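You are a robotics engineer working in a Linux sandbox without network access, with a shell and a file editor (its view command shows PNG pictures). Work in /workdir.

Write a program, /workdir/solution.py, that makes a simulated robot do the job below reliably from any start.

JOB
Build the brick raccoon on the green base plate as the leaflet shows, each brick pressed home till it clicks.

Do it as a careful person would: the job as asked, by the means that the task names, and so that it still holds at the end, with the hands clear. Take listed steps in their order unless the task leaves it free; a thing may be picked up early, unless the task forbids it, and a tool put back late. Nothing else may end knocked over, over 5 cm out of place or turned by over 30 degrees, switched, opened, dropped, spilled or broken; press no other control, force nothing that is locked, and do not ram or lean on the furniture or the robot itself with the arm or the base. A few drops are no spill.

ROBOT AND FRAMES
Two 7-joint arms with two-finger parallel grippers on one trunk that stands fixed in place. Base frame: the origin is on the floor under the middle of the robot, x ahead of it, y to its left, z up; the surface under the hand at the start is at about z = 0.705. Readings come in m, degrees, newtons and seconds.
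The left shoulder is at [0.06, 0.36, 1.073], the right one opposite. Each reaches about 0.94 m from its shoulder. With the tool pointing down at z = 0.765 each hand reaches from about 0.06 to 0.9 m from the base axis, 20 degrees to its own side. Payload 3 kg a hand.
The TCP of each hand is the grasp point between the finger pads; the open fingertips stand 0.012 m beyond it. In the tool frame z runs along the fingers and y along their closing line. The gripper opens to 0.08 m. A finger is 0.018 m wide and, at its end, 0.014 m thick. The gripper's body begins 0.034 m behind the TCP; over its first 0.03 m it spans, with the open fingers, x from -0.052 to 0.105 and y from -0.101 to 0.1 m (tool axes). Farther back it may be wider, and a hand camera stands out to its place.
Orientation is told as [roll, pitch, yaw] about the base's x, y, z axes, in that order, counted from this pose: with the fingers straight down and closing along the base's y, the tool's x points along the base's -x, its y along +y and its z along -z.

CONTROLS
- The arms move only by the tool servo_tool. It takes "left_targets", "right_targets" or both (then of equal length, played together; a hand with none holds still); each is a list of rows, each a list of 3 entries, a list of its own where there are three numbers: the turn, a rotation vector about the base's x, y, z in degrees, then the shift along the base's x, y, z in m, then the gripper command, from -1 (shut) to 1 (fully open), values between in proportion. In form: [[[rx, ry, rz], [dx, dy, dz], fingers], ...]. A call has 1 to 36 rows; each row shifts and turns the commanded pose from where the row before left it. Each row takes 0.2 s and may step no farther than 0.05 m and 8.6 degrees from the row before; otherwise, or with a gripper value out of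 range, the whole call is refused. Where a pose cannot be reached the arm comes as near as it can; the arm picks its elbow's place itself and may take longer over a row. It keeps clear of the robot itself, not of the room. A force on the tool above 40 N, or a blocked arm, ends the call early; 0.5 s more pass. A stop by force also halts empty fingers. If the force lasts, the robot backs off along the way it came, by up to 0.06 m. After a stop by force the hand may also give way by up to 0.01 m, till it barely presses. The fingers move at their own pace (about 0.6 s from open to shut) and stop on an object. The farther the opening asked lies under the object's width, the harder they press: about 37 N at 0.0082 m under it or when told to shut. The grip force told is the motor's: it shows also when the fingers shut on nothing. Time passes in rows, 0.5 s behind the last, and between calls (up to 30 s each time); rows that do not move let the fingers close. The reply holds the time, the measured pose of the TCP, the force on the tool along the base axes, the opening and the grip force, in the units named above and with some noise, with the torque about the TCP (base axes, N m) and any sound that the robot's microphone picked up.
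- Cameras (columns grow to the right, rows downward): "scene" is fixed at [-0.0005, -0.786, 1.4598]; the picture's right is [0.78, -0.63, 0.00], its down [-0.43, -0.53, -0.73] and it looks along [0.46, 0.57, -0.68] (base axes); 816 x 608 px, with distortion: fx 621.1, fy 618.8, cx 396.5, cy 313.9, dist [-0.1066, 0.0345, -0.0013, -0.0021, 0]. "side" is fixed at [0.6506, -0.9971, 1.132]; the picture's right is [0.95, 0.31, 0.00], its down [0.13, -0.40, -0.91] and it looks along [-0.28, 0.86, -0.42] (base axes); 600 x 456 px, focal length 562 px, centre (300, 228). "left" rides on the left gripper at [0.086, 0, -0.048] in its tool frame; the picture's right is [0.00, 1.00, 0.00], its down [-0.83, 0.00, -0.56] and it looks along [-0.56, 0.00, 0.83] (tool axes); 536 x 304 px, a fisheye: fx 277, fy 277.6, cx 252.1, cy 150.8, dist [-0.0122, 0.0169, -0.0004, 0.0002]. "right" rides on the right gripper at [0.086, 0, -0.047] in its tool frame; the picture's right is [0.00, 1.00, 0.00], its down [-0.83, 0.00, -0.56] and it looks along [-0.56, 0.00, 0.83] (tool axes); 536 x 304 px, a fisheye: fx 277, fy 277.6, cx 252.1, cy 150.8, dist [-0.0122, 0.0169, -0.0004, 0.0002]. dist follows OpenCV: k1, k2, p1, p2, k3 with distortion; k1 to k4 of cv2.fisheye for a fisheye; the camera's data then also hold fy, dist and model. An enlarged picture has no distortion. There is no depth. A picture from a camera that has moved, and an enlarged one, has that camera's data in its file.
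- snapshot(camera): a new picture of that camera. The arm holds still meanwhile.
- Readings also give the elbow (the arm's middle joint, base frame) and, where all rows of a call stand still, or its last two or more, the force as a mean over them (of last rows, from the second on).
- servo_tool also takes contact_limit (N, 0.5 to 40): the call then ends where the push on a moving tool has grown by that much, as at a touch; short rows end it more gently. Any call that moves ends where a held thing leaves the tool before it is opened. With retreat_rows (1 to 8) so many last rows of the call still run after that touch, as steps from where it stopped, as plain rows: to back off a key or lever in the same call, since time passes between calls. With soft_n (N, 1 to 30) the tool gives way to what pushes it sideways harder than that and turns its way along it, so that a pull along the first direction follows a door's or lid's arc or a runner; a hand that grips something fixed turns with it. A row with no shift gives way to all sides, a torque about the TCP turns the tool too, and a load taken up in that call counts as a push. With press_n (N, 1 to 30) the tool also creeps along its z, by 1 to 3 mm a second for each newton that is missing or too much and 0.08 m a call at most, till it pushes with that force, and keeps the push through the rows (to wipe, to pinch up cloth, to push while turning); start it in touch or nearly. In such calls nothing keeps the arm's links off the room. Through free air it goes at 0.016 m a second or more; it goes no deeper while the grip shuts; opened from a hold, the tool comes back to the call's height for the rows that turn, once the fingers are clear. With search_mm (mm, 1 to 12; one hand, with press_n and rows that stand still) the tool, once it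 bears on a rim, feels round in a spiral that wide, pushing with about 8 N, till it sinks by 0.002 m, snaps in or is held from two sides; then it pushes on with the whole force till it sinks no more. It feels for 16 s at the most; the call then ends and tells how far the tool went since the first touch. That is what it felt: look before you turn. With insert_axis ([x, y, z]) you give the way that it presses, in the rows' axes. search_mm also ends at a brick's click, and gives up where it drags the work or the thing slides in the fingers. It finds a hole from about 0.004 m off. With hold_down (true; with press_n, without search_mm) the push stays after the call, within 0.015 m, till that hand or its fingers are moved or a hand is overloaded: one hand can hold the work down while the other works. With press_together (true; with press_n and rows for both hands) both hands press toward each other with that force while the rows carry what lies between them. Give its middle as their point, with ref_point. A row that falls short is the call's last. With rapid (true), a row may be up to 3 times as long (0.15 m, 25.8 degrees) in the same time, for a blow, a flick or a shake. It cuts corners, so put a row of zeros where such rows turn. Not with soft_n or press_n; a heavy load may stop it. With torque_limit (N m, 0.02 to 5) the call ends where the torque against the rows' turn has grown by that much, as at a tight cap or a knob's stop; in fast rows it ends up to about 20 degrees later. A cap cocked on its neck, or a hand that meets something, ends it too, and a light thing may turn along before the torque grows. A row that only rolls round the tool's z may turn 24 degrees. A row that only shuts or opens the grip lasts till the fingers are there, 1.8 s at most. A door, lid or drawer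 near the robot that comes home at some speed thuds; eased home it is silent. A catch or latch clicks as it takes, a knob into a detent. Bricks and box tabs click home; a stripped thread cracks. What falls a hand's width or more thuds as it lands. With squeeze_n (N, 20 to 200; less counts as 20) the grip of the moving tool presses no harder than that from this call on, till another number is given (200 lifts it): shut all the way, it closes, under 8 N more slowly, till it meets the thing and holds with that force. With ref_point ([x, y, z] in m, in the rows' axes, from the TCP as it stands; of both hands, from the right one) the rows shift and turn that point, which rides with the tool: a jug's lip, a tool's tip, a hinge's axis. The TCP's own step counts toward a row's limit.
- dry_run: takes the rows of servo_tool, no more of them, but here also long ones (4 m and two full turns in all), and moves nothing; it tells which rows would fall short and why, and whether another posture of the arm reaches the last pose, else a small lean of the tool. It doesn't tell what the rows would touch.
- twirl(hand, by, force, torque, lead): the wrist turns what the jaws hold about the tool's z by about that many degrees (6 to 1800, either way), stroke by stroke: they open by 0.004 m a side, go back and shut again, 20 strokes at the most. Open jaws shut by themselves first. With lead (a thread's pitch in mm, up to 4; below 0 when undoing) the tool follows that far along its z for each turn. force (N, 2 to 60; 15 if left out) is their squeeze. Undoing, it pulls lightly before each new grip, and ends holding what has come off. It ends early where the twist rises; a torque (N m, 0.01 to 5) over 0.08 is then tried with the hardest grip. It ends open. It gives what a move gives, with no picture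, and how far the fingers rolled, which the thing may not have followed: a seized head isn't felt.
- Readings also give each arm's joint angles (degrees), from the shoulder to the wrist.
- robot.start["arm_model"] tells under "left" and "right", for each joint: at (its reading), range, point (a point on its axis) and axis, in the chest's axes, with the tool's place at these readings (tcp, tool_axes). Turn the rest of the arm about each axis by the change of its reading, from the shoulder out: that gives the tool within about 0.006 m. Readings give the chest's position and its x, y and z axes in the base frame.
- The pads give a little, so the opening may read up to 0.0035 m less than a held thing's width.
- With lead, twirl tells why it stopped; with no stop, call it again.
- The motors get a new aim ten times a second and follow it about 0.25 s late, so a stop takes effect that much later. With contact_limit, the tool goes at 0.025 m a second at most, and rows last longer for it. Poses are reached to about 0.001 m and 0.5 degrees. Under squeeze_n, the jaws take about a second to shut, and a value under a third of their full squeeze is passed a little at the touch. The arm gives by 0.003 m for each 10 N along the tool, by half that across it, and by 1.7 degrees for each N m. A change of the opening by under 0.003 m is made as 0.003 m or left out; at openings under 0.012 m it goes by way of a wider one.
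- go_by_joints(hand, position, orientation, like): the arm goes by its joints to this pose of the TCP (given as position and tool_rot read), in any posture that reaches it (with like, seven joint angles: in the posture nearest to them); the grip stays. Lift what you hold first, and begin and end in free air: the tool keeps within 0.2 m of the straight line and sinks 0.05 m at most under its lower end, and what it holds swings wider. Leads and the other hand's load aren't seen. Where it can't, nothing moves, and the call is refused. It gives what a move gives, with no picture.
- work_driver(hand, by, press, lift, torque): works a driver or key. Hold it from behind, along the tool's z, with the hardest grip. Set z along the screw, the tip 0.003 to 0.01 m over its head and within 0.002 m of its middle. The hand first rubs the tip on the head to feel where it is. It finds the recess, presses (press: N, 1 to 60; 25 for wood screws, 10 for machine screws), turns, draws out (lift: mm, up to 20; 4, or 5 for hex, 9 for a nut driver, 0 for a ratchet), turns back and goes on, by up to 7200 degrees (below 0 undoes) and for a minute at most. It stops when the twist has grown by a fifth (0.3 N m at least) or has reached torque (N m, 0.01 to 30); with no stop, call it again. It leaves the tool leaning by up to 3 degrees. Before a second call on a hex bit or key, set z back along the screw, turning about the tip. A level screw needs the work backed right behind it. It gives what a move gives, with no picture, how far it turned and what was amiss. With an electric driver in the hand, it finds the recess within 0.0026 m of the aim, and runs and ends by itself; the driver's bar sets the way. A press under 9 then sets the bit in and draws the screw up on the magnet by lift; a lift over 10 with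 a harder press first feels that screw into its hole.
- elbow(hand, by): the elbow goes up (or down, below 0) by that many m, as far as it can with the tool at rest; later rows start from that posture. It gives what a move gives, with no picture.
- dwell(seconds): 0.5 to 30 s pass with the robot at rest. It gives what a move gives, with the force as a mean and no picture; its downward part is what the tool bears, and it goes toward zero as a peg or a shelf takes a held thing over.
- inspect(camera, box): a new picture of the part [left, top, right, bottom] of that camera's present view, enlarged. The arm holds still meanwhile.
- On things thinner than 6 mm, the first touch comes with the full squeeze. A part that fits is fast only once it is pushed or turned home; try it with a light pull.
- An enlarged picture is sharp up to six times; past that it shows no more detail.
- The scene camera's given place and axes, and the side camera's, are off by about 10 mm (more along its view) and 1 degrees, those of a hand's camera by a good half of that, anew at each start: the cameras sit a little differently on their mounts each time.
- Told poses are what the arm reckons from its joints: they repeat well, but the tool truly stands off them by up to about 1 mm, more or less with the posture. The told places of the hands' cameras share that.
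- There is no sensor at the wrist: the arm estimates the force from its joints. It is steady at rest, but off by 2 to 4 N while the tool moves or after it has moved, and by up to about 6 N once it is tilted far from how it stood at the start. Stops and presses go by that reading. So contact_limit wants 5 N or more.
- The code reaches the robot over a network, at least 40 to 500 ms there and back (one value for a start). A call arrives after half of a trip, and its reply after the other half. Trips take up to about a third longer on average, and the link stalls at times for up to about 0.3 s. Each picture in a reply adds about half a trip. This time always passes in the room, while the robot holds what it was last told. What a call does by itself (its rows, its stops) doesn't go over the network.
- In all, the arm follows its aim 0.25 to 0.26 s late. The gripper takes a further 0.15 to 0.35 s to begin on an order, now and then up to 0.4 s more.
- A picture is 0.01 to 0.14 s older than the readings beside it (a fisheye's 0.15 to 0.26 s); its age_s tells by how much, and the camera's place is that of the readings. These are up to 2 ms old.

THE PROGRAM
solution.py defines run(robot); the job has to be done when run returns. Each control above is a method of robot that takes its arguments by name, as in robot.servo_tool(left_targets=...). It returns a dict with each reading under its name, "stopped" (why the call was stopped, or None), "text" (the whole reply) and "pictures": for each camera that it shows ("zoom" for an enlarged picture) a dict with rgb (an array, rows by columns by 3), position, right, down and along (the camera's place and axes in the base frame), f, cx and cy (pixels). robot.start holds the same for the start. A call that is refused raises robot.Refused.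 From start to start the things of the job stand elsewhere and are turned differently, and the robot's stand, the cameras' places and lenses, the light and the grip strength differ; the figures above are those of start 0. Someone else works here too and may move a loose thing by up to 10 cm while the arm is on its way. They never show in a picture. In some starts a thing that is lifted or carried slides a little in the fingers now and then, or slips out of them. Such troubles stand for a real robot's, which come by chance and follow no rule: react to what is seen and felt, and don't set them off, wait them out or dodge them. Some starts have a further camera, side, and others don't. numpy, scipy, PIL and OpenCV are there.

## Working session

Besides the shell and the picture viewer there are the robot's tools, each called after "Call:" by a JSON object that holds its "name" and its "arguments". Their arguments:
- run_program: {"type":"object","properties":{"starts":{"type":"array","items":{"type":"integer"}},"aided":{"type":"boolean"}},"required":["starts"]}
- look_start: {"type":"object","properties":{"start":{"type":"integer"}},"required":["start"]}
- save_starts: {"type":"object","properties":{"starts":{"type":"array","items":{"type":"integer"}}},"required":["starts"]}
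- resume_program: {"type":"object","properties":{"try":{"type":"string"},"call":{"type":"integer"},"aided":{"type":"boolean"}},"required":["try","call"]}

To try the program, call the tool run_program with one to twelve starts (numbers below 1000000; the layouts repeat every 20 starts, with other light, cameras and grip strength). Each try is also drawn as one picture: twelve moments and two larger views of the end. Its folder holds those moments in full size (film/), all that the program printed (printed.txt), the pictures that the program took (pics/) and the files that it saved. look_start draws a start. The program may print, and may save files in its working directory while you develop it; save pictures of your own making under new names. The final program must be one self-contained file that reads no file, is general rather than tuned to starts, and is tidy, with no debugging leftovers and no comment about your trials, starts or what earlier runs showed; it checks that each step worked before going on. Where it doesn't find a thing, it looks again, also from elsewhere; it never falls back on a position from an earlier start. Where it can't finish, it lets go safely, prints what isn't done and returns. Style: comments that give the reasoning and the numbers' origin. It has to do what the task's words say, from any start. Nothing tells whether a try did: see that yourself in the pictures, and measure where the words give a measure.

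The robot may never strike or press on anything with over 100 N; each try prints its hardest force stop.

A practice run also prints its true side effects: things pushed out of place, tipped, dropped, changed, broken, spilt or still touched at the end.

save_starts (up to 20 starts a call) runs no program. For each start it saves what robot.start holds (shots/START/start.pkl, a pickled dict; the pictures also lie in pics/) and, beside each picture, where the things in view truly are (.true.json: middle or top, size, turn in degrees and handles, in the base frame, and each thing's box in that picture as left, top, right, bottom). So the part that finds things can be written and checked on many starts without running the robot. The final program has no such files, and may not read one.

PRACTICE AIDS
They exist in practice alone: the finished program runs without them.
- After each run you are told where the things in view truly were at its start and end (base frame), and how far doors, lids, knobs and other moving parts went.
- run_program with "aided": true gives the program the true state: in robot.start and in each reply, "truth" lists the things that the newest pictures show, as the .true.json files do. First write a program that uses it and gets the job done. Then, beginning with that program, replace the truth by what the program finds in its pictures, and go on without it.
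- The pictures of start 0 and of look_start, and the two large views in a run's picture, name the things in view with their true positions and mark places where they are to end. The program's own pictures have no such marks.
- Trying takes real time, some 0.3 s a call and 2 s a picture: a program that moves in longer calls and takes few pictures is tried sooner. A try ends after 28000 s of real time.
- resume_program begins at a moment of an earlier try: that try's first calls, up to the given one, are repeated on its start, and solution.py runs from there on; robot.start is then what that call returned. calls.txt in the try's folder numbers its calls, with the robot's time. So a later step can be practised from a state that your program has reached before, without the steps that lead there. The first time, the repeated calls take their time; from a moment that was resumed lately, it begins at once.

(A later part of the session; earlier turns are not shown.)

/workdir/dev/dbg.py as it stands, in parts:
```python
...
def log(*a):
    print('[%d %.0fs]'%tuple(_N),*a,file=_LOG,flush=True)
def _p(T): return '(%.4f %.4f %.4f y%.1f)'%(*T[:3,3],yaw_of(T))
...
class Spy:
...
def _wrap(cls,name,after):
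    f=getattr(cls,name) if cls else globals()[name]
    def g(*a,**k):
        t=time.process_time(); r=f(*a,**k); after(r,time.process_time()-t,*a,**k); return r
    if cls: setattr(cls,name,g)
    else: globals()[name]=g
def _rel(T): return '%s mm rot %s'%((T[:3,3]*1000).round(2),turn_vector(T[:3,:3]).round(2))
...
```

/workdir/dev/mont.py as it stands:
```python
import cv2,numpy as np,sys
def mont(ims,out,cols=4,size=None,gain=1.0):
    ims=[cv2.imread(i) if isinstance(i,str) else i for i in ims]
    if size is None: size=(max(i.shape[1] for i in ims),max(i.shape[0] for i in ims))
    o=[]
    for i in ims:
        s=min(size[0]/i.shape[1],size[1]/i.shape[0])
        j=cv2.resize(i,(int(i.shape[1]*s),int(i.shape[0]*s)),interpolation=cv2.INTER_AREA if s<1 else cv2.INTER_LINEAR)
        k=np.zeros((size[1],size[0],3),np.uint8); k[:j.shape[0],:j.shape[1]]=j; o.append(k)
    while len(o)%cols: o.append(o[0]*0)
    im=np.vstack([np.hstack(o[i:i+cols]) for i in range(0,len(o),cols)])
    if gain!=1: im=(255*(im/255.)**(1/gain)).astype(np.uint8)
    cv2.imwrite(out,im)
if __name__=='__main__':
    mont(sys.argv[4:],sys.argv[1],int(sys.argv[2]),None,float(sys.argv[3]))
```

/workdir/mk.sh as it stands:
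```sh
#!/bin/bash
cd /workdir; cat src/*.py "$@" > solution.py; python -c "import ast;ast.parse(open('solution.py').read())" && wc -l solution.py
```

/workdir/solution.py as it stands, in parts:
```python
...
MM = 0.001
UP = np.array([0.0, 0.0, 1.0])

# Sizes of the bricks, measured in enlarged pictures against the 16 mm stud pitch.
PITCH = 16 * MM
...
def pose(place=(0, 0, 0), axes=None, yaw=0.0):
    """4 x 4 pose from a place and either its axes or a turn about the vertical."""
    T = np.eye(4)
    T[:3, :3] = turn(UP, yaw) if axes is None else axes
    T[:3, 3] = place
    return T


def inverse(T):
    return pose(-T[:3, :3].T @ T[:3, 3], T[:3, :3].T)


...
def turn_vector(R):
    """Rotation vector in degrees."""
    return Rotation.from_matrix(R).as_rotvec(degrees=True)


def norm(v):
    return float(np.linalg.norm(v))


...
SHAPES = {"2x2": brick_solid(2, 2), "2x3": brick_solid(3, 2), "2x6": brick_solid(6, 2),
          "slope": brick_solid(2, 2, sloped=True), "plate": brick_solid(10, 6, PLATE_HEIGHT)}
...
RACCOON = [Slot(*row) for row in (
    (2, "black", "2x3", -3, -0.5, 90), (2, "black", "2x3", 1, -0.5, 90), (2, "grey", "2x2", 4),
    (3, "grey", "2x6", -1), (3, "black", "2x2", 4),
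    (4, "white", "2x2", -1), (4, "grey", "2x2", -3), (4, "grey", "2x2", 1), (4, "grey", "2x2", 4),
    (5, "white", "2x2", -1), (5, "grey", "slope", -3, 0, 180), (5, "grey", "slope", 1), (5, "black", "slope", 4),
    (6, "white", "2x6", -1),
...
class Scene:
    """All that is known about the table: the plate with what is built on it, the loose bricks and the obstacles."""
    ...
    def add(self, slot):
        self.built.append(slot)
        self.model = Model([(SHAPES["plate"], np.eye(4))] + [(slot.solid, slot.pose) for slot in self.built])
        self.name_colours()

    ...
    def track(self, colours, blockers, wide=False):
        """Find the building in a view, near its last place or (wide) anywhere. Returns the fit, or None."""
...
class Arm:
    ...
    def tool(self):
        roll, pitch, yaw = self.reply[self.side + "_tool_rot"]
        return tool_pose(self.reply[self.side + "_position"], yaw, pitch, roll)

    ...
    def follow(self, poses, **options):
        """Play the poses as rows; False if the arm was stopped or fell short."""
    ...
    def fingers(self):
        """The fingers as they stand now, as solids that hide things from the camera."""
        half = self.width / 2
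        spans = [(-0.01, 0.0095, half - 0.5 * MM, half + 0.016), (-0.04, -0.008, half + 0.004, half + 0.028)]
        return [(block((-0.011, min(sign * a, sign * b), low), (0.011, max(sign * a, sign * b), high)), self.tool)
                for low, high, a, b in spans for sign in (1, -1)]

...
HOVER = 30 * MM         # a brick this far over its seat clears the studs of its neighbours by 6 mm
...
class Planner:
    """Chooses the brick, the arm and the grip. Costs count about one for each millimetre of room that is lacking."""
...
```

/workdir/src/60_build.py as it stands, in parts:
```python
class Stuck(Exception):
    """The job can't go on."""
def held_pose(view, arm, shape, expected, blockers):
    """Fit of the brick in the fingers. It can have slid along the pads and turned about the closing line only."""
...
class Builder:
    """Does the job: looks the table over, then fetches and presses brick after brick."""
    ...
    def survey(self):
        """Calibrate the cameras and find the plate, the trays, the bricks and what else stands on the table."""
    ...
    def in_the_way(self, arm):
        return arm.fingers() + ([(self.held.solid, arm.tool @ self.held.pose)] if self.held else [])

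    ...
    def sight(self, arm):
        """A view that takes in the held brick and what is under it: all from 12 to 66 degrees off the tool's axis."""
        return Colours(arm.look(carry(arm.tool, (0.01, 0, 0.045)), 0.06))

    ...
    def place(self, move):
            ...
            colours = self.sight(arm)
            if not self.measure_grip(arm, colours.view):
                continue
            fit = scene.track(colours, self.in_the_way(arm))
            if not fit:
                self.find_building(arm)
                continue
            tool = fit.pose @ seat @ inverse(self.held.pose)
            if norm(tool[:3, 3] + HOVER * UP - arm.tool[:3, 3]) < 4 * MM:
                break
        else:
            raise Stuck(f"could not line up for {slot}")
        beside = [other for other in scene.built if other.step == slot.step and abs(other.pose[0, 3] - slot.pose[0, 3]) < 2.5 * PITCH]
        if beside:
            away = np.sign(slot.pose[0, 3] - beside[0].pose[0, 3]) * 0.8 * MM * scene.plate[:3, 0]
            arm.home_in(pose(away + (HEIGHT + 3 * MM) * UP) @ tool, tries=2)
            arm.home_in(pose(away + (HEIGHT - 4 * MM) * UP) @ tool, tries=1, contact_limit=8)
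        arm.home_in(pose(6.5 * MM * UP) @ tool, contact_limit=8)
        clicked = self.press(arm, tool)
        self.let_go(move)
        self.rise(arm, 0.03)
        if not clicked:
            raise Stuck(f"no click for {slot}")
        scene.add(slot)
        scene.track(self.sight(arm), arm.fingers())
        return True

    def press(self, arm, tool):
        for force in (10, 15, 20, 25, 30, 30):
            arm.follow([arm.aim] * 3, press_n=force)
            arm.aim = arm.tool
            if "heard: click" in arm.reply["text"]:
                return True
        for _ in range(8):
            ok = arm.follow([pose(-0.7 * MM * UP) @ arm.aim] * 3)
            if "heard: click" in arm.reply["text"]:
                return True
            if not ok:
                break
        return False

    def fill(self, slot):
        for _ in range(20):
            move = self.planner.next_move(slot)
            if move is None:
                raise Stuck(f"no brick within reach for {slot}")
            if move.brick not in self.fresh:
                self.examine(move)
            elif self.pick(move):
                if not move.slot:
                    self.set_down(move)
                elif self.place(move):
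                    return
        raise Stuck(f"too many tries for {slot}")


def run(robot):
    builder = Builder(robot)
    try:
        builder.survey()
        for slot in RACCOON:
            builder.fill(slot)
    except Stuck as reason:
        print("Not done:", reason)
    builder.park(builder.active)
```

```bash
cd /workdir && tail -n +10 runs/015_start2/log.txt | cut -c1-230 | grep -v "notice\|PLAN.*xx"
```

```text
[36 67s] PLAN step 2: black 2x3 at stud -3 -> ('right', 'black', '2x3', '(0.4749 -0.0883 0.7042 y175.5)', 'grip', [0.0, 0.0, 19.5], 'open 41', 'cost 0.1', 'slot') cpu 0.1
[38 103s] PLAN step 2: black 2x3 at stud -3 -> ('right', 'black', '2x3', '(0.4743 -0.0888 0.7042 y175.6)', 'grip', [0.0, 0.0, 19.5], 'open 41', 'cost 0.1', 'slot') cpu 0.1
[43 114s]   pick True w 0.0308
[45 120s]   held q 0.81 [ 0.26  1.03 -1.12] mm rot [ 0.07 -0.25  0.03] cpu 0.2
[45 120s]   track {} ('q 0.91', '(0.5812 -0.0219 0.7051 y-100.2)', 'tilt', [-0.06, -0.07], 'last 0.91') cpu 0.2
[49 126s]   servo right 3 {'press_n': 10} pos [0.5833, 0.0261, 0.7339] F [0.2, 2.0, 10.9] w 0.0308 
[50 128s]   servo right 3 {'press_n': 15} pos [0.5832, 0.0262, 0.7339] F [-2.1, 0.7, 16.6] w 0.0308 
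[51 129s]   servo right 3 {'press_n': 20} pos [0.5842, 0.0268, 0.7339] F [-3.6, 0.5, 23.3] w 0.0308 
[52 130s]   servo right 3 {'press_n': 25} pos [0.5844, 0.0269, 0.7338] F [-3.1, -1.2, 26.2] w 0.0308 
[53 132s]   servo right 3 {'press_n': 30} pos [0.5845, 0.027, 0.7337] F [-1.7, -1.4, 27.0] w 0.0308 
[54 133s]   servo right 3 {'press_n': 30} pos [0.5845, 0.027, 0.7336] F [-4.7, -2.6, 30.2] w 0.0308 
[55 134s]   servo right 3 {} pos [0.5846, 0.0271, 0.7334] F [-5.4, -2.5, 32.7] w 0.0308 
[56 135s]   servo right 3 {} pos [0.5844, 0.0271, 0.7332] F [-2.8, -1.4, 30.7] w 0.0308 
[57 136s]   servo right 3 {} pos [0.5846, 0.0272, 0.7332] F [-4.9, -2.5, 34.2] w 0.0308 
[58 138s]   servo right 3 {} pos [0.5852, 0.0277, 0.7288] F [3.6, -0.3, 25.2] w 0.0312 heard: click
[58 138s]   press True end-seat (tool axes) [-2.91  2.56  1.  ] mm rot [-0.47 -0.17 -0.46]
[61 141s]   track {} ('q 0.86', '(0.5846 -0.0204 0.7055 y-99.9)', 'tilt', [-0.05, -0.06], 'last 0.78') cpu 0.2
[61 141s] PLAN step 2: black 2x3 at stud +1 -> ('right', 'black', '2x3', '(0.5821 -0.3030 0.7092 y2.4)', 'grip', [0.0, 0.0, 19.5], 'open 41', 'cost 0.0', 'slot') cpu 0.0
[63 145s] PLAN step 2: black 2x3 at stud +1 -> ('right', 'black', '2x3', '(0.5825 -0.3018 0.7091 y2.5)', 'grip', [0.0, 0.0, 19.5], 'open 41', 'cost 0.0', 'slot') cpu 0.0
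[68 155s]   pick True w 0.0308
[70 158s]   held q 0.82 [-0.47  0.31 -0.47] mm rot [ 0.1  -0.46 -0.07] cpu 0.2
[70 158s]   track {} ('q 0.87', '(0.5841 -0.0208 0.7050 y-99.9)', 'tilt', [-0.01, -0.01], 'last 0.59') cpu 0.2
[74 164s]   servo right 3 {'press_n': 10} pos [0.5737, -0.0348, 0.7333] F [-1.3, -0.7, 8.7] w 0.0308 
[75 166s]   servo right 3 {'press_n': 15} pos [0.5737, -0.0348, 0.733] F [-2.6, -0.8, 14.7] w 0.0308 
[76 167s]   servo right 3 {'press_n': 20} pos [0.5739, -0.0349, 0.7311] F [-2.9, -1.1, 15.9] w 0.0308 
[77 168s]   servo right 3 {'press_n': 25} pos [0.5745, -0.0345, 0.7302] F [-4.8, -2.6, 24.8] w 0.0308 heard: click
[77 168s]   press True end-seat (tool axes) [-1.4   1.15  0.22] mm rot [-0.2  -0.34 -0.04]
[80 171s]   track {} ('q 0.84', '(0.5852 -0.0196 0.7055 y-99.9)', 'tilt', [-0.01, -0.03], 'last 0.78') cpu 0.2
[80 171s] PLAN step 2: grey 2x2 at stud +4 -> ('right', 'grey', '2x2', '(0.4663 -0.0130 0.7043 y61.2)', 'grip', [0.0, 0.0, 19.5], 'open 41', 'cost 0.0', 'slot') cpu 0.1
[82 175s] PLAN step 2: grey 2x2 at stud +4 -> ('right', 'grey', '2x2', '(0.4656 -0.0128 0.7044 y61.4)', 'grip', [0.0, 0.0, 19.5], 'open 41', 'cost 0.0', 'slot') cpu 0.2
[86 185s]   pick True w 0.0308
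[88 187s]   held q 0.90 [-0.6   0.32 -0.27] mm rot [-0.05  1.04  0.07] cpu 0.1
[88 187s]   track {} ('q 0.88', '(0.5847 -0.0198 0.7047 y-100.0)', 'tilt', [0.01, -0.0], 'last 0.82') cpu 0.2
[92 193s]   servo right 3 {'press_n': 10} pos [0.5743, -0.0826, 0.7317] F [-0.3, -1.8, 9.3] w 0.0308 
[93 195s]   servo right 3 {'press_n': 15} pos [0.5752, -0.0825, 0.7302] F [-0.9, -1.3, 15.1] w 0.0308 
[94 196s]   servo right 3 {'press_n': 20} pos [0.5757, -0.0819, 0.7301] F [-3.6, -3.2, 21.0] w 0.0308 heard: click
[94 196s]   press True end-seat (tool axes) [-1.82 -1.59  0.22] mm rot [ 0.06 -0.06  0.31]
[97 199s]   track {} ('q 0.83', '(0.5872 -0.0189 0.7048 y-100.4)', 'tilt', [-0.0, -0.01], 'last 0.84') cpu 0.2
[97 199s] PLAN step 3: grey 2x6 at stud -1 -> ('right', 'grey', '2x6', '(0.4612 -0.2139 0.7092 y88.8)', 'grip', [0.0, 0.0, 19.5], 'open 41', 'cost 0.0', 'slot') cpu 0.0
[99 202s] PLAN step 3: grey 2x6 at stud -1 -> ('right', 'grey', '2x6', '(0.4607 -0.2136 0.7094 y88.9)', 'grip', [0.0, 0.0, 19.5], 'open 41', 'cost 0.0', 'slot') cpu 0.0
[103 212s]   pick True w 0.0308
[105 215s]   held q 0.92 [-0.21  0.1  -0.51] mm rot [-0.16  0.04  0.25] cpu 0.2
[105 215s]   track {} ('q 0.85', '(0.5865 -0.0189 0.7045 y-100.3)', 'tilt', [-0.1, 0.04], 'last 0.81') cpu 0.3
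[109 222s]   servo right 3 {'press_n': 10} pos [0.59, -0.0026, 0.7525] F [0.9, -1.8, 11.4] w 0.0308 
[110 223s]   servo right 3 {'press_n': 15} pos [0.59, -0.0026, 0.7523] F [-1.2, -2.8, 16.0] w 0.0308 
[111 224s]   servo right 3 {'press_n': 20} pos [0.5903, -0.0024, 0.7521] F [-2.1, -3.5, 19.9] w 0.0308 
[112 226s]   servo right 3 {'press_n': 25} pos [0.5907, -0.002, 0.7496] F [-1.8, -1.6, 22.0] w 0.0308 heard: click
[112 226s]   press True end-seat (tool axes) [-1.55 -0.97 -0.53] mm rot [ 0.17  0.03 -0.2 ]
[115 228s]   track {} ('q 0.87', '(0.5874 -0.0177 0.7050 y-100.1)', 'tilt', [-0.08, 0.04], 'last 0.90') cpu 0.3
[115 228s] PLAN step 3: black 2x2 at stud +4 -> ('right', 'black', '2x2', '(0.5264 -0.2440 0.7090 y-0.3)', 'grip', [0.0, 0.0, 19.5], 'open 41', 'cost 0.0', 'slot') cpu 0.1
[117 233s] PLAN step 3: black 2x2 at stud +4 -> ('right', 'black', '2x2', '(0.5272 -0.2436 0.7089 y-0.2)', 'grip', [0.0, 0.0, 19.5], 'open 41', 'cost 0.0', 'slot') cpu 0.1
[121 242s]   pick True w 0.0308
[123 246s]   held q 0.88 [ 0.14  0.57 -0.57] mm rot [-0.1  -1.45  0.15] cpu 0.1
[123 246s]   track {} ('q 0.86', '(0.5878 -0.0177 0.7047 y-100.3)', 'tilt', [0.05, -0.07], 'last 0.00') cpu 0.3
[127 252s]   servo right 3 {'press_n': 10} pos [0.5775, -0.0798, 0.7519] F [-1.2, -0.2, 9.5] w 0.0308 
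[128 253s]   servo right 3 {'press_n': 15} pos [0.5775, -0.08, 0.7498] F [-2.4, -1.6, 14.2] w 0.0308 
[129 255s]   servo right 3 {'press_n': 20} pos [0.5779, -0.0798, 0.7497] F [-3.5, -2.0, 21.2] w 0.0308 heard: click
[129 255s]   press True end-seat (tool axes) [-1.02 -0.88 -0.54] mm rot [-0.05 -0.49  0.01]
[132 258s]   track {} ('q 0.82', '(0.5884 -0.0173 0.7048 y-100.4)', 'tilt', [-0.24, 0.06], 'last 0.82') cpu 0.4
[132 258s] PLAN step 4: white 2x2 at stud -1 -> ('left', 'white', '2x2', '(0.5268 0.2093 0.7093 y88.2)', 'grip', [0.0, 0.0, 19.5], 'open 41', 'cost 0.0', 'slot') cpu 0.1
[135 267s] PLAN step 4: white 2x2 at stud -1 -> ('left', 'white', '2x2', '(0.5275 0.2096 0.7094 y-1.0)', 'grip', [0.0, 0.0, 19.5], 'open 41', 'cost 0.0', 'slot') cpu 0.1
[140 281s]   pick True w 0.0308
[142 285s]   held q 0.91 [ 0.52  0.29 -0.84] mm rot [ 0.   -0.3   0.04] cpu 0.2
[142 285s]   track {} ('q 0.84', '(0.5891 -0.0169 0.7047 y-100.1)', 'tilt', [-0.1, -0.05], 'last 0.00') cpu 0.5
[146 292s]   servo left 3 {'press_n': 10} pos [0.5933, -0.0023, 0.7724] F [-2.2, 2.8, 11.5] w 0.0308 
[147 293s]   servo left 3 {'press_n': 15} pos [0.5936, -0.0024, 0.7724] F [-1.9, 1.6, 15.5] w 0.0308 
[148 294s]   servo left 3 {'press_n': 20} pos [0.5938, -0.0025, 0.7724] F [-2.6, 2.5, 19.6] w 0.0308 
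[149 295s]   servo left 3 {'press_n': 25} pos [0.5943, -0.0028, 0.7722] F [-2.6, 4.7, 24.0] w 0.0308 
[150 297s]   servo left 3 {'press_n': 30} pos [0.5943, -0.0028, 0.7722] F [-5.1, 6.3, 31.1] w 0.0308 
[151 298s]   servo left 3 {'press_n': 30} pos [0.5943, -0.0028, 0.7721] F [-4.4, 5.3, 27.7] w 0.0308 
[152 299s]   servo left 3 {} pos [0.5944, -0.0029, 0.7721] F [-6.5, 5.2, 31.2] w 0.0308 
[153 300s]   servo left 3 {} pos [0.5945, -0.003, 0.7721] F [-4.4, 3.6, 28.7] w 0.0308 
[154 302s]   servo left 3 {} pos [0.5946, -0.0031, 0.772] F [-6.7, 7.1, 33.4] w 0.0308 
[155 303s]   servo left 3 {} pos [0.5947, -0.0032, 0.772] F [-6.7, 7.1, 34.6] w 0.0308 
[156 304s]   servo left 3 {} pos [0.5948, -0.0032, 0.7719] F [-6.7, 7.3, 35.0] w 0.0308 
[157 305s]   servo left 3 {} pos [0.5949, -0.0032, 0.7723] F [-7.5, 7.7, 37.0] w 0.0308 
[158 307s]   servo left 3 {} pos [0.5949, -0.0032, 0.7722] F [-7.6, 5.7, 38.1] w 0.0308 
[159 308s]   servo left 3 {} pos [0.5949, -0.0032, 0.7722] F [-7.5, 5.5, 37.9] w 0.0308 
[159 308s]   press False end-seat (tool axes) [-1.07  3.7  -4.09] mm rot [-0.13 -0.22 -0.17]
```

```bash
cd /workdir && tail -n +10 runs/015_start5/log.txt | cut -c1-230 | grep -v "notice\|PLAN.*xx\|press_n': 1[05]}.*[0-9] $"
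```

```text
[36 75s] PLAN step 2: black 2x3 at stud -3 -> ('right', 'black', '2x3', '(0.5395 -0.3031 0.7100 y89.1)', 'grip', [0.0, 0.0, 19.5], 'open 41', 'cost 0.0', 'slot') cpu 0.1
[38 110s] PLAN step 2: black 2x3 at stud -3 -> ('right', 'black', '2x3', '(0.4137 -0.3694 0.7100 y91.2)', 'grip', [0.0, 0.0, 19.5], 'open 41', 'cost 0.0', 'slot') cpu 0.0
[40 114s] PLAN step 2: black 2x3 at stud -3 -> ('right', 'black', '2x3', '(0.5394 -0.3027 0.7099 y89.1)', 'grip', [0.0, 0.0, 19.5], 'open 41', 'cost 0.0', 'slot') cpu 0.0
[44 124s]   pick True w 0.0308
[46 128s]   held q 0.85 [-0.1   0.08 -0.81] mm rot [-0.04 -0.13  0.01] cpu 0.1
[46 128s]   track {} ('q 0.89', '(0.5429 -0.0525 0.7059 y-156.4)', 'tilt', [0.08, 0.0], 'last 0.89') cpu 0.1
[52 138s]   servo right 3 {'press_n': 20} pos [0.5847, -0.0252, 0.7313] F [0.3, 0.4, 11.4] w 0.0308 heard: click
[52 138s]   press True end-seat (tool axes) [-0.45 -1.16 -0.26] mm rot [ 0.03 -0.05  0.11]
[55 142s]   track {} ('q 0.88', '(0.5437 -0.0519 0.7059 y-156.4)', 'tilt', [0.07, 0.03], 'last 0.83') cpu 0.2
[55 142s] PLAN step 2: black 2x3 at stud +1 -> ('right', 'black', '2x3', '(0.4136 -0.3689 0.7098 y91.4)', 'grip', [0.0, 0.0, 19.5], 'open 41', 'cost 0.0', 'slot') cpu 0.0
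[57 147s] PLAN step 2: black 2x3 at stud +1 -> ('right', 'black', '2x3', '(0.4136 -0.3689 0.7100 y91.4)', 'grip', [0.0, 0.0, 19.5], 'open 41', 'cost 0.0', 'slot') cpu 0.1
[61 157s]   pick True w 0.0308
[63 160s]   held q 0.85 [ 0.48  0.24 -0.32] mm rot [-0.09  0.12  0.06] cpu 0.2
[63 160s]   track {} ('q 0.88', '(0.5437 -0.0524 0.7058 y-156.5)', 'tilt', [0.16, -0.04], 'last 0.81') cpu 0.2
[69 171s]   servo right 3 {'press_n': 20} pos [0.5269, -0.0501, 0.7338] F [-2.6, -2.5, 19.3] w 0.0308 
[70 173s]   servo right 3 {'press_n': 25} pos [0.5271, -0.0496, 0.7313] F [-5.9, -3.1, 26.7] w 0.0308 heard: click
[70 173s]   press True end-seat (tool axes) [-0.8  -1.72  0.12] mm rot [ 0.51 -0.05 -0.12]
[73 176s]   track {} ('q 0.87', '(0.5456 -0.0508 0.7059 y-156.2)', 'tilt', [0.16, -0.01], 'last 0.84') cpu 0.2
[73 176s] PLAN step 2: grey 2x2 at stud +4 -> ('right', 'grey', '2x2', '(0.3963 -0.1412 0.7051 y59.6)', 'grip', [0.0, 0.0, 19.5], 'open 41', 'cost 0.0', 'slot') cpu 0.2
[75 180s] PLAN step 2: grey 2x2 at stud +4 -> ('right', 'grey', '2x2', '(0.3967 -0.1412 0.7053 y59.5)', 'grip', [0.0, 0.0, 19.5], 'open 41', 'cost 0.0', 'slot') cpu 0.2
[79 191s]   pick True w 0.0308
[81 196s]   held q 0.85 [-0.27  0.11 -0.28] mm rot [-0.01  0.98  0.02] cpu 0.2
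[81 196s]   track {} ('q 0.85', '(0.5453 -0.0507 0.7055 y-156.2)', 'tilt', [-0.0, 0.01], 'last 0.00') cpu 0.3
[87 206s]   servo right 3 {'press_n': 20} pos [0.4878, -0.0762, 0.7315] F [0.7, -0.1, 16.4] w 0.0308 
[88 208s]   servo right 3 {'press_n': 25} pos [0.488, -0.076, 0.7313] F [-1.7, -1.4, 24.1] w 0.0308 heard: click
[88 208s]   press True end-seat (tool axes) [-1.63  0.11 -0.19] mm rot [-0.02 -0.34 -0.24]
[91 211s]   track {} ('q 0.84', '(0.5465 -0.0495 0.7056 y-156.0)', 'tilt', [0.0, 0.02], 'last 0.84') cpu 0.3
[91 211s] PLAN step 3: grey 2x6 at stud -1 -> ('right', 'grey', '2x6', '(0.3739 -0.0104 0.7051 y119.4)', 'grip', [0.0, 0.0, 19.5], 'open 41', 'cost 0.0', 'slot') cpu 0.1
[93 217s] PLAN step 3: grey 2x6 at stud -1 -> ('right', 'grey', '2x6', '(0.3742 -0.0109 0.7056 y119.5)', 'grip', [0.0, 0.0, 19.5], 'open 41', 'cost 0.0', 'slot') cpu 0.1
[98 229s]   pick True w 0.0308
[100 233s]   held q 0.93 [0.67 0.16 0.03] mm rot [ 0.06 -0.22  0.15] cpu 0.2
[100 233s]   track {} ('q 0.82', '(0.5462 -0.0495 0.7057 y-155.9)', 'tilt', [0.01, 0.08], 'last 0.76') cpu 0.3
[106 244s]   servo right 3 {'press_n': 20} pos [0.5622, -0.042, 0.7542] F [-2.8, -2.0, 21.3] w 0.0308 
[107 246s]   servo right 3 {'press_n': 25} pos [0.5621, -0.042, 0.7537] F [-3.7, -2.7, 25.3] w 0.0308 
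[108 247s]   servo right 3 {'press_n': 30} pos [0.5629, -0.0415, 0.751] F [-4.0, -2.0, 28.0] w 0.0308 heard: click
[108 247s]   press True end-seat (tool axes) [-1.84  0.65 -0.23] mm rot [-0.1  -0.19 -0.11]
[111 251s]   track {} ('q 0.86', '(0.5476 -0.0481 0.7060 y-155.8)', 'tilt', [-0.09, 0.04], 'last 0.91') cpu 0.3
[111 251s] PLAN step 3: black 2x2 at stud +4 -> ('right', 'black', '2x2', '(0.4760 -0.2933 0.7100 y0.2)', 'grip', [0.0, 0.0, 19.5], 'open 41', 'cost 0.0', 'slot') cpu 0.1
[113 255s] PLAN step 3: black 2x2 at stud +4 -> ('right', 'black', '2x2', '(0.4764 -0.2936 0.7098 y-0.1)', 'grip', [0.0, 0.0, 19.5], 'open 41', 'cost 0.0', 'slot') cpu 0.1
[117 267s]   pick True w 0.0308
[119 270s]   held q 0.83 [ 0.12  0.22 -1.38] mm rot [ 0.03 -0.73 -0.01] cpu 0.2
[119 270s]   track {} ('q 0.85', '(0.5478 -0.0480 0.7056 y-155.8)', 'tilt', [-0.03, 0.07], 'last 0.00') cpu 0.4
[125 281s]   servo right 3 {'press_n': 20} pos [0.49, -0.0739, 0.7497] F [-4.4, -1.5, 19.3] w 0.0308 heard: click
[125 281s]   press True end-seat (tool axes) [-0.48  0.25 -0.32] mm rot [-0.27 -0.51  0.37]
[128 284s]   track {} ('q 0.82', '(0.5482 -0.0475 0.7054 y-156.1)', 'tilt', [-0.22, 0.07], 'last 0.76') cpu 0.3
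[128 284s] PLAN step 4: white 2x2 at stud -1 -> ('right', 'white', '2x2', '(0.4322 -0.5524 0.7051 y10.3)', 'grip', [0.0, 0.0, 19.5], 'open 41', 'cost 0.0', 'slot') cpu 0.0
[130 289s] PLAN step 4: white 2x2 at stud -1 -> ('right', 'white', '2x2', '(0.4324 -0.5526 0.7053 y10.0)', 'grip', [0.0, 0.0, 19.5], 'open 41', 'cost 0.0', 'slot') cpu 0.1
[135 300s]   pick True w 0.0308
[137 305s]   held q 0.88 [ 0.25  0.01 -0.09] mm rot [ 0.1  -0.67 -0.05] cpu 0.1
[137 305s]   track {} ('q 0.86', '(0.5479 -0.0473 0.7057 y-156.0)', 'tilt', [-0.07, 0.07], 'last 0.00') cpu 0.3
[143 316s]   servo right 3 {'press_n': 20} pos [0.5628, -0.0403, 0.77] F [-2.2, -1.7, 20.5] w 0.0308 heard: click
[143 316s]   press True end-seat (tool axes) [-0.1   0.3  -0.14] mm rot [ 0.06 -0.46 -0.29]
[146 319s]   track {} ('q 0.86', '(0.5479 -0.0471 0.7058 y-155.9)', 'tilt', [-0.13, 0.06], 'last 0.87') cpu 0.4
[146 319s] PLAN step 4: grey 2x2 at stud -3 -> ('right', 'grey', '2x2', '(0.4716 -0.2311 0.7100 y2.5)', 'grip', [0.0, 0.0, 19.5], 'open 41', 'cost 0.0', 'slot') cpu 0.2
[148 324s] PLAN step 4: grey 2x2 at stud -3 -> ('right', 'grey', '2x2', '(0.4719 -0.2308 0.7099 y3.1)', 'grip', [0.0, 0.0, 19.5], 'open 41', 'cost 0.0', 'slot') cpu 0.2
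[153 336s]   pick True w 0.0308
[155 340s]   held q 0.85 [ 0.3   0.07 -0.05] mm rot [ 0.05 -0.15  0.01] cpu 0.1
[155 340s]   track {} ('q 0.90', '(0.5478 -0.0472 0.7059 y-155.9)', 'tilt', [-0.14, 0.09], 'last 0.91') cpu 0.2
[164 354s]   servo right 3 {'press_n': 20} pos [0.5935, -0.0261, 0.7692] F [-3.9, -2.1, 18.8] w 0.0308 heard: click
[164 354s]   press True end-seat (tool axes) [-1.87  0.48  0.78] mm rot [-0.14 -0.48 -0.14]
[167 358s]   track {} ('q 0.90', '(0.5490 -0.0463 0.7057 y-155.9)', 'tilt', [-0.14, 0.1], 'last 0.92') cpu 0.3
[167 358s] PLAN step 4: grey 2x2 at stud +1 -> ('right', 'grey', '2x2', '(0.3377 -0.1322 0.7052 y57.3)', 'grip', [0.0, 0.0, 19.5], 'open 41', 'cost 0.0', 'slot') cpu 0.1
[169 362s] PLAN step 4: grey 2x2 at stud +1 -> ('right', 'grey', '2x2', '(0.3380 -0.1323 0.7052 y57.1)', 'grip', [0.0, 0.0, 19.5], 'open 41', 'cost 0.0', 'slot') cpu 0.1
[174 373s]   pick True w 0.0308
[176 376s]   held q 0.87 [ 0.51  0.01 -1.31] mm rot [-0.05 -0.22  0.05] cpu 0.2
[176 376s]   track {} ('q 0.86', '(0.5490 -0.0465 0.7056 y-155.9)', 'tilt', [-0.12, 0.07], 'last 0.00') cpu 0.4
[185 391s]   servo right 3 {'press_n': 20} pos [0.5355, -0.0528, 0.7688] F [-5.2, -1.0, 19.4] w 0.0308 heard: click
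[185 391s]   press True end-seat (tool axes) [-0.47 -0.31 -0.17] mm rot [-0.03 -0.34  0.29]
[188 395s]   track {} ('q 0.84', '(0.5493 -0.0465 0.7058 y-156.0)', 'tilt', [-0.16, 0.1], 'last 0.82') cpu 0.4
[188 395s] PLAN step 4: grey 2x2 at stud +4 -> ('left', 'grey', '2x2', '(0.4791 0.2213 0.7100 y-2.8)', 'grip', [0.0, 0.0, 19.5], 'open 41', 'cost 0.2', 'slot') cpu 0.1
[191 405s] PLAN step 4: grey 2x2 at stud +4 -> ('left', 'grey', '2x2', '(0.3926 0.4431 0.7051 y37.5)', 'grip', [0.0, 0.0, 19.5], 'open 41', 'cost 0.2', 'slot') cpu 0.1
[193 414s] PLAN step 4: grey 2x2 at stud +4 -> ('left', 'grey', '2x2', '(0.4792 0.2211 0.7101 y86.6)', 'grip', [0.0, 0.0, 19.5], 'open 41', 'cost 0.2', 'slot') cpu 0.1
[197 428s]   pick True w 0.0308
[199 431s]   held q 0.85 [-1.87  0.28  0.12] mm rot [0.01 0.95 0.01] cpu 0.2
[199 431s]   track {} ('q 0.78', '(0.5501 -0.0467 0.7055 y-156.0)', 'tilt', [0.08, -0.09], 'last 0.76') cpu 0.3
[204 441s]   servo left 3 {'press_n': 15} pos [0.4935, -0.073, 0.7695] F [-2.4, -0.1, 11.2] w 0.0308 heard: click
[204 441s]   press True end-seat (tool axes) [-0.17  1.28  0.25] mm rot [-0.33  0.24 -0.09]
[207 444s]   track {} ('q 0.79', '(0.5512 -0.0480 0.7054 y-155.8)', 'tilt', [0.1, -0.07], 'last 0.78') cpu 0.3
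[207 444s] PLAN step 5: white 2x2 at stud -1 -> ('left', 'white', '2x2', '(0.5576 0.2726 0.7100 y76.1)', 'grip', [0.0, 0.0, 19.5], 'open 41', 'cost 0.1', 'slot') cpu 0.0
[209 449s] PLAN step 5: white 2x2 at stud -1 -> ('left', 'white', '2x2', '(0.5580 0.2728 0.7102 y76.4)', 'grip', [0.0, 0.0, 19.5], 'open 41', 'cost 0.1', 'slot') cpu 0.0
[213 466s]   pick True w 0.0308
[215 471s]   held q 0.72 [ 1.09  0.26 -0.7 ] mm rot [0.03 0.61 0.01] cpu 0.2
[215 471s]   track {} ('q 0.71', '(0.5507 -0.0477 0.7054 y-155.8)', 'tilt', [-0.12, 0.15], 'last 0.61') cpu 0.5
[217 474s]   held q 0.71 [-0.19  0.24  0.16] mm rot [ 0.03  0.03 -0.01] cpu 0.2
[217 474s]   track {} ('q 0.72', '(0.5507 -0.0474 0.7055 y-155.8)', 'tilt', [-0.1, 0.1], 'last 0.28') cpu 0.5
[219 477s]   held q 0.72 [0.04 0.05 0.24] mm rot [ 0.01  0.01 -0.  ] cpu 0.2
[219 477s]   track {} ('q 0.72', '(0.5506 -0.0473 0.7054 y-155.8)', 'tilt', [-0.1, 0.12], 'last 0.40') cpu 0.5
[221 481s]   held q 0.71 [ 0.01  0.09 -0.04] mm rot [ 0.01 -0.01  0.  ] cpu 0.2
[221 481s]   track {} ('q 0.72', '(0.5506 -0.0473 0.7054 y-155.8)', 'tilt', [-0.1, 0.11], 'last 0.38') cpu 0.4
[223 484s]   held q 0.71 [ 0.   -0.09  0.02] mm rot [-0.01 -0.02 -0.01] cpu 0.2
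[223 484s]   track {} ('q 0.72', '(0.5506 -0.0474 0.7054 y-155.8)', 'tilt', [-0.11, 0.12], 'last 0.41') cpu 0.5
```

```bash
cd /workdir && tail -14 runs/015_start5/calls.txt | cut -c1-260; ls runs/015_start5/pics | tail -5; cat runs/015_start5/pics/$(ls runs/015_start5/pics | grep json | tail -1) | head -c 900; python dev/mont.py view/a.png 3 1.2 $(ls runs/015_start5/pics/*zoom.png | tail -9)
```

```text
211 461.5 s servo_tool
212 463.8 s servo_tool
213 466.0 s servo_tool
214 471.0 s servo_tool
215 471.4 s inspect
216 474.2 s servo_tool
217 474.6 s inspect
218 477.4 s servo_tool
219 477.8 s inspect
220 480.6 s servo_tool
221 481.0 s inspect
222 483.7 s servo_tool
223 484.1 s inspect
224 489.9 s servo_tool
253_zoom.png
255_zoom.json
255_zoom.png
257_zoom.json
257_zoom.png
{"position": [0.4862, -0.076, 0.859], "right": [-0.4039, 0.9148, -0.0019], "down": [0.7505, 0.3326, 0.5711], "along": [0.523, 0.2293, -0.8209], "f": 563.6, "cx": 280.7, "cy": 207.4, "age_s": 0.188}
```

View /workdir/view/a.png

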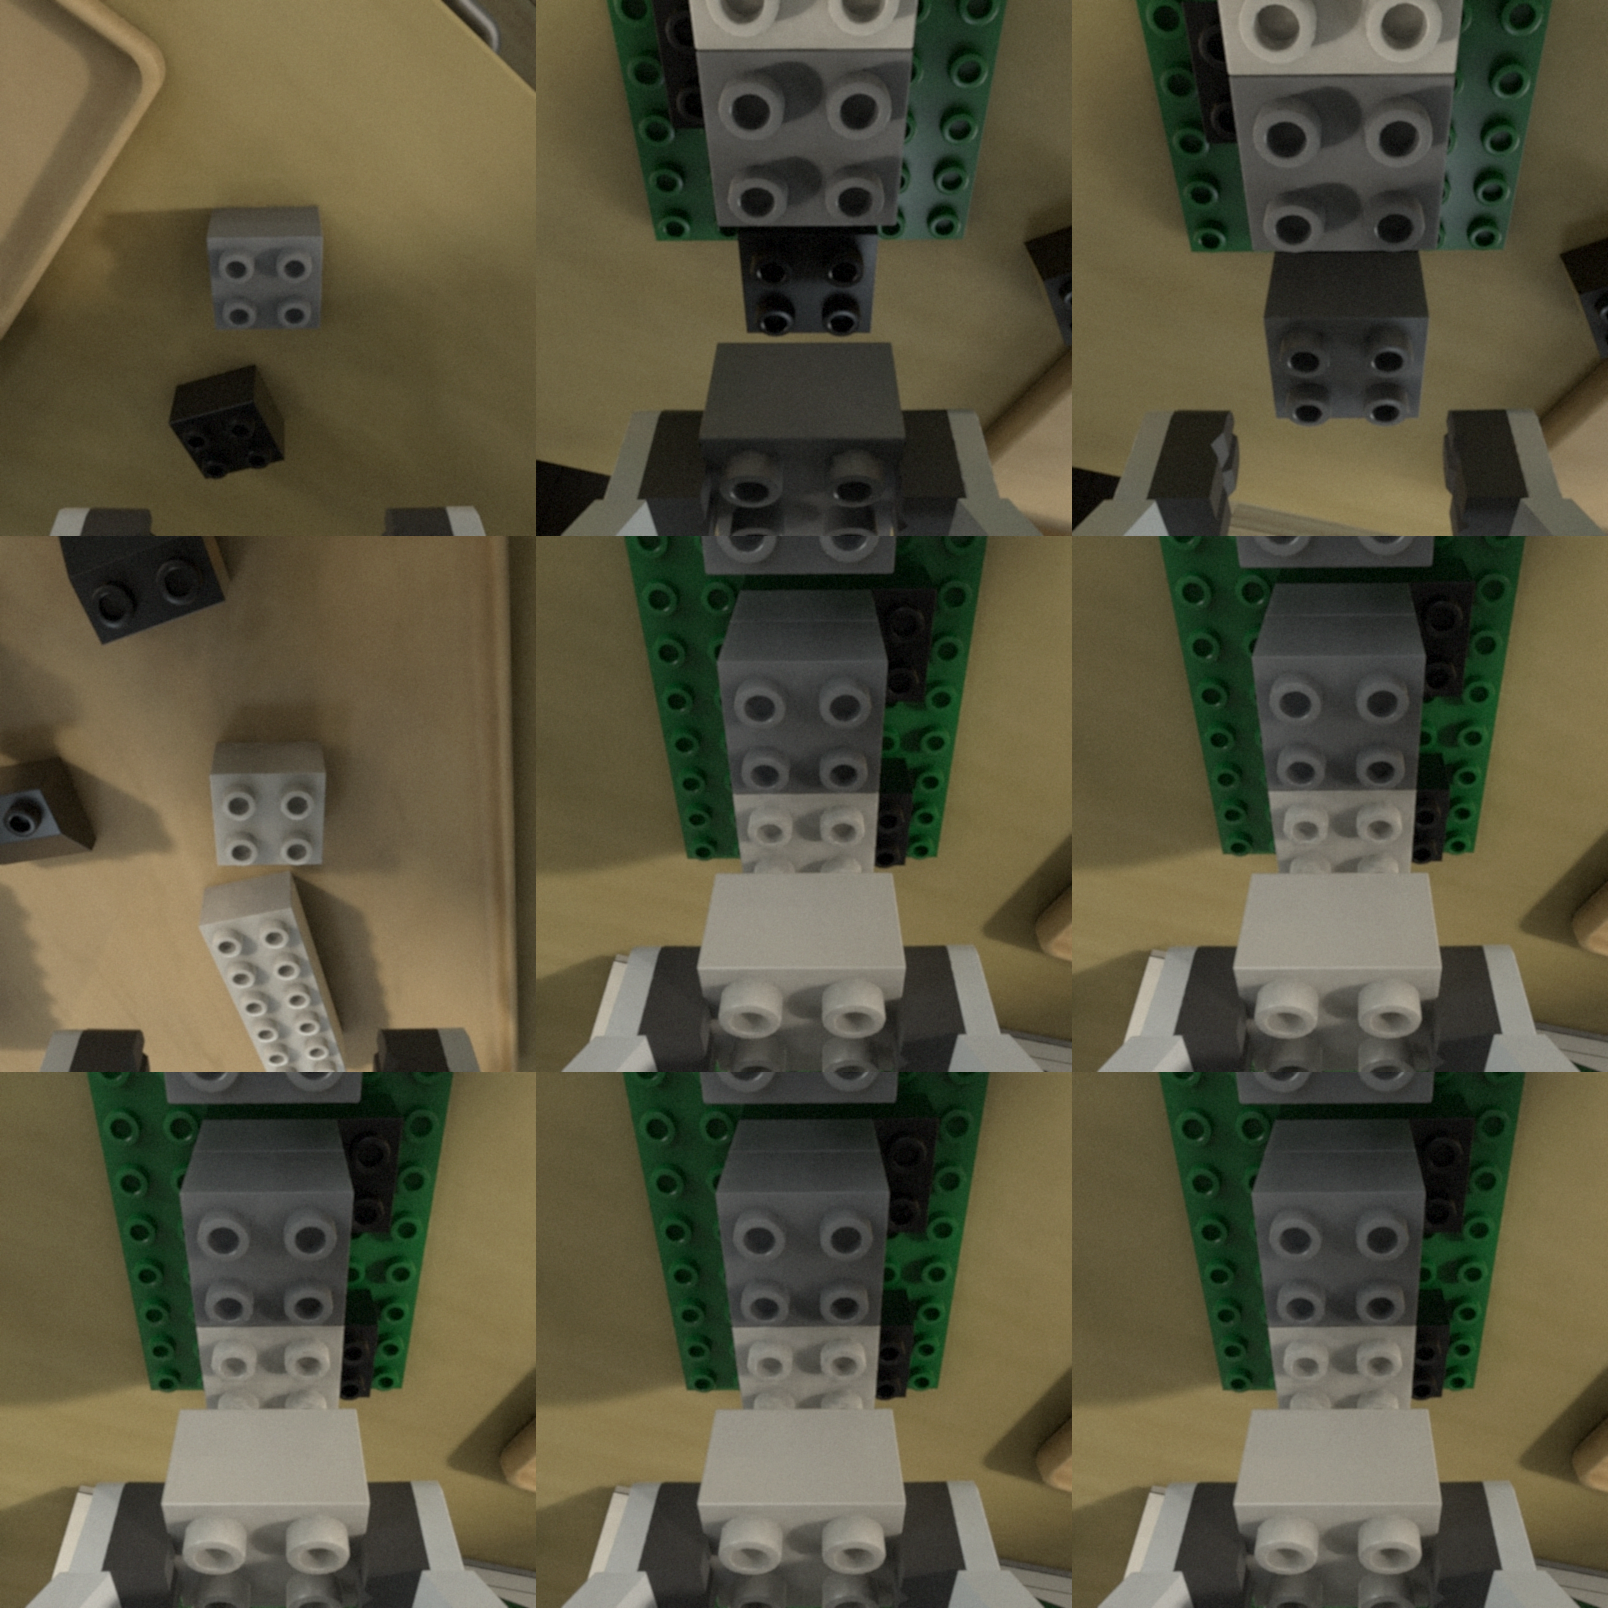

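```bash
cd /workdir && cat >> dev/dbg.py <<'E'
def _dump(b):
    sc=b.scene
    def br(x): return x and dict(x.__dict__,solid=None)
    arms=[{k:(dict(v,rgb=np.zeros(v['rgb'].shape[:2]+(0,))) if k=='lens' else v) for k,v in a.__dict__.items() if k not in('robot','reply')} for a in b.arms]
    extra={k:v for k,v in b.__dict__.items() if k not in ('robot','arms','active','scene','planner','held','fresh') and isinstance(v,(int,float,bool,np.ndarray,str))}
    pickle.dump(dict(arms=arms,replies=[{k:v for k,v in a.reply.items() if k!='pictures'} for a in b.arms],active=b.active and b.active.side,held=br(b.held),extra=extra,
        scene=dict(plate=sc.plate,table=sc.table,trays=sc.trays,clutter=sc.clutter),loose=[br(x) for x in sc.loose],built=[RACCOON.index(s) for s in sc.built]),open('state_%d.pkl'%_N[0],'wb'))
def _restore(robot,d):
    b=object.__new__(Builder); b.robot=robot; b.arms=[]
    def br(x):
        if not x: return None
        o=object.__new__(Brick); o.__dict__.update(x); o.solid=SHAPES[o.shape]; return o
    for a,r in zip(d['arms'],d['replies']):
        o=object.__new__(Arm); o.__dict__.update(a); o.robot=robot; o.reply=r; b.arms.append(o)
    b.active={a.side:a for a in b.arms}.get(d['active']); b.held=br(d['held']); b.fresh=[]; b.__dict__.update(d['extra'])
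    sc=b.scene=Scene(d['scene']['plate']); sc.__dict__.update(d['scene']); sc.loose=[br(x) for x in d['loose']]
    for i in d['built']: sc.add(RACCOON[i])
    b.planner=Planner(sc,b.arms); return b
def _before(cls,name,pre):
    f=getattr(cls,name)
    def g(*a,**k): pre(*a,**k); return f(*a,**k)
    setattr(cls,name,g)
_before(Builder,'fill',lambda s,slot: (_dump(s),log('== FILL',slot)))
_VLOG=open('verbose.txt','w')
def _fl(r,t,s,poses,**k):
    print('[%d %.0fs]'%tuple(_N),s.side,len(poses),k,'tool',(s.tool[:3,3]*1000).round(2),'aim-tool',((s.aim-s.tool)[:3,3]*1000).round(2),turn_vector(s.aim[:3,:3]@s.tool[:3,:3].T).round(2),'F',s.force,'w',s.width,r,file=_VLOG,flush=True)
_wrap(Arm,'follow',_fl)
E
cat > dev/res.py <<'E'
# usage: res.py RUN CALL [experiment.py]  -> solution.py that resumes from the saved state
import sys,base64,glob,zlib
run,call=sys.argv[1:3]
src=''.join(open(f).read() for f in sorted(glob.glob('/workdir/src/*.py')))+open('/workdir/dev/dbg.py').read()
blob=base64.b64encode(zlib.compress(open('/workdir/runs/%s/state_%s.pkl'%(run,call),'rb').read())).decode()
src+='''
import base64,zlib
_STATE=pickle.loads(zlib.decompress(base64.b64decode("%s")))
_N[0]=%s
def experiment(b): b.build()
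'''%(blob,call)
if len(sys.argv)>3: src+=open(sys.argv[3]).read()
src+='''
def run(robot):
    try: experiment(_restore(Spy(robot),_STATE))
    except Exception:
        log(traceback.format_exc()); print(traceback.format_exc()[-600:])
'''
open('/workdir/solution.py','w').write(src)
E
python - <<'E'
s=open('/workdir/src/60_build.py').read()
s=s.replace("""            if norm(tool[:3, 3] + HOVER * UP - arm.tool[:3, 3]) < 4 * MM:
                break""","""            if norm(tool[:2, 3] - arm.tool[:2, 3]) < 6 * MM:
                break""")
s=s.replace("""        clicked = self.press(arm, tool)
""","""        self.check(arm, seat, "low", tool)
        clicked = self.press(arm, tool)
        self.check(arm, seat, "home", tool)
""")
s=s.replace("""    def press(self, arm, tool):
        for force in (10, 15, 20, 25, 30, 30):
            arm.follow([arm.aim] * 3, press_n=force)
            arm.aim = arm.tool
""","""    def check(self, arm, seat, name, tool):
        colours = self.sight(arm)
        old = self.scene.plate
        held = held_pose(colours.view, arm, self.held.shape, arm.tool @ self.held.pose, arm.fingers())
        fit = self.scene.track(colours, self.in_the_way(arm))
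        self.scene.plate = old
        if fit:
            axes = pose(held.pose[:3, 3], arm.tool[:3, :3])
            log("  CHECK", name, self.held.colour, self.held.shape, "seen gap", _rel(inverse(axes) @ held.pose @ inverse(fit.pose @ seat) @ axes), "arm gap", _rel(inverse(tool) @ arm.tool))

    def press(self, arm, tool):
        for force in (10, 15, 20, 25, 30, 30):
            arm.follow([arm.aim] * 3, press_n=force)
            if force == 10:
                log("  TOUCH", _rel(inverse(tool) @ arm.tool))
            arm.aim = arm.tool
""")
s=s.replace("""def run(robot):
    builder = Builder(robot)
    try:
        builder.survey()
        for slot in RACCOON:
            builder.fill(slot)
""","""    def build(self):
        for slot in RACCOON:
            if slot not in self.scene.built:
                self.fill(slot)


def run(robot):
    builder = Builder(robot)
    try:
        builder.survey()
        builder.build()
""").replace("""        raise Stuck(f"too many tries for {slot}")


    def build""","""        raise Stuck(f"too many tries for {slot}")

    def build""")
open('/workdir/src/60_build.py','w').write(s)
E
./mk.sh dev/dbg.py
```

```text
1601 solution.py
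```

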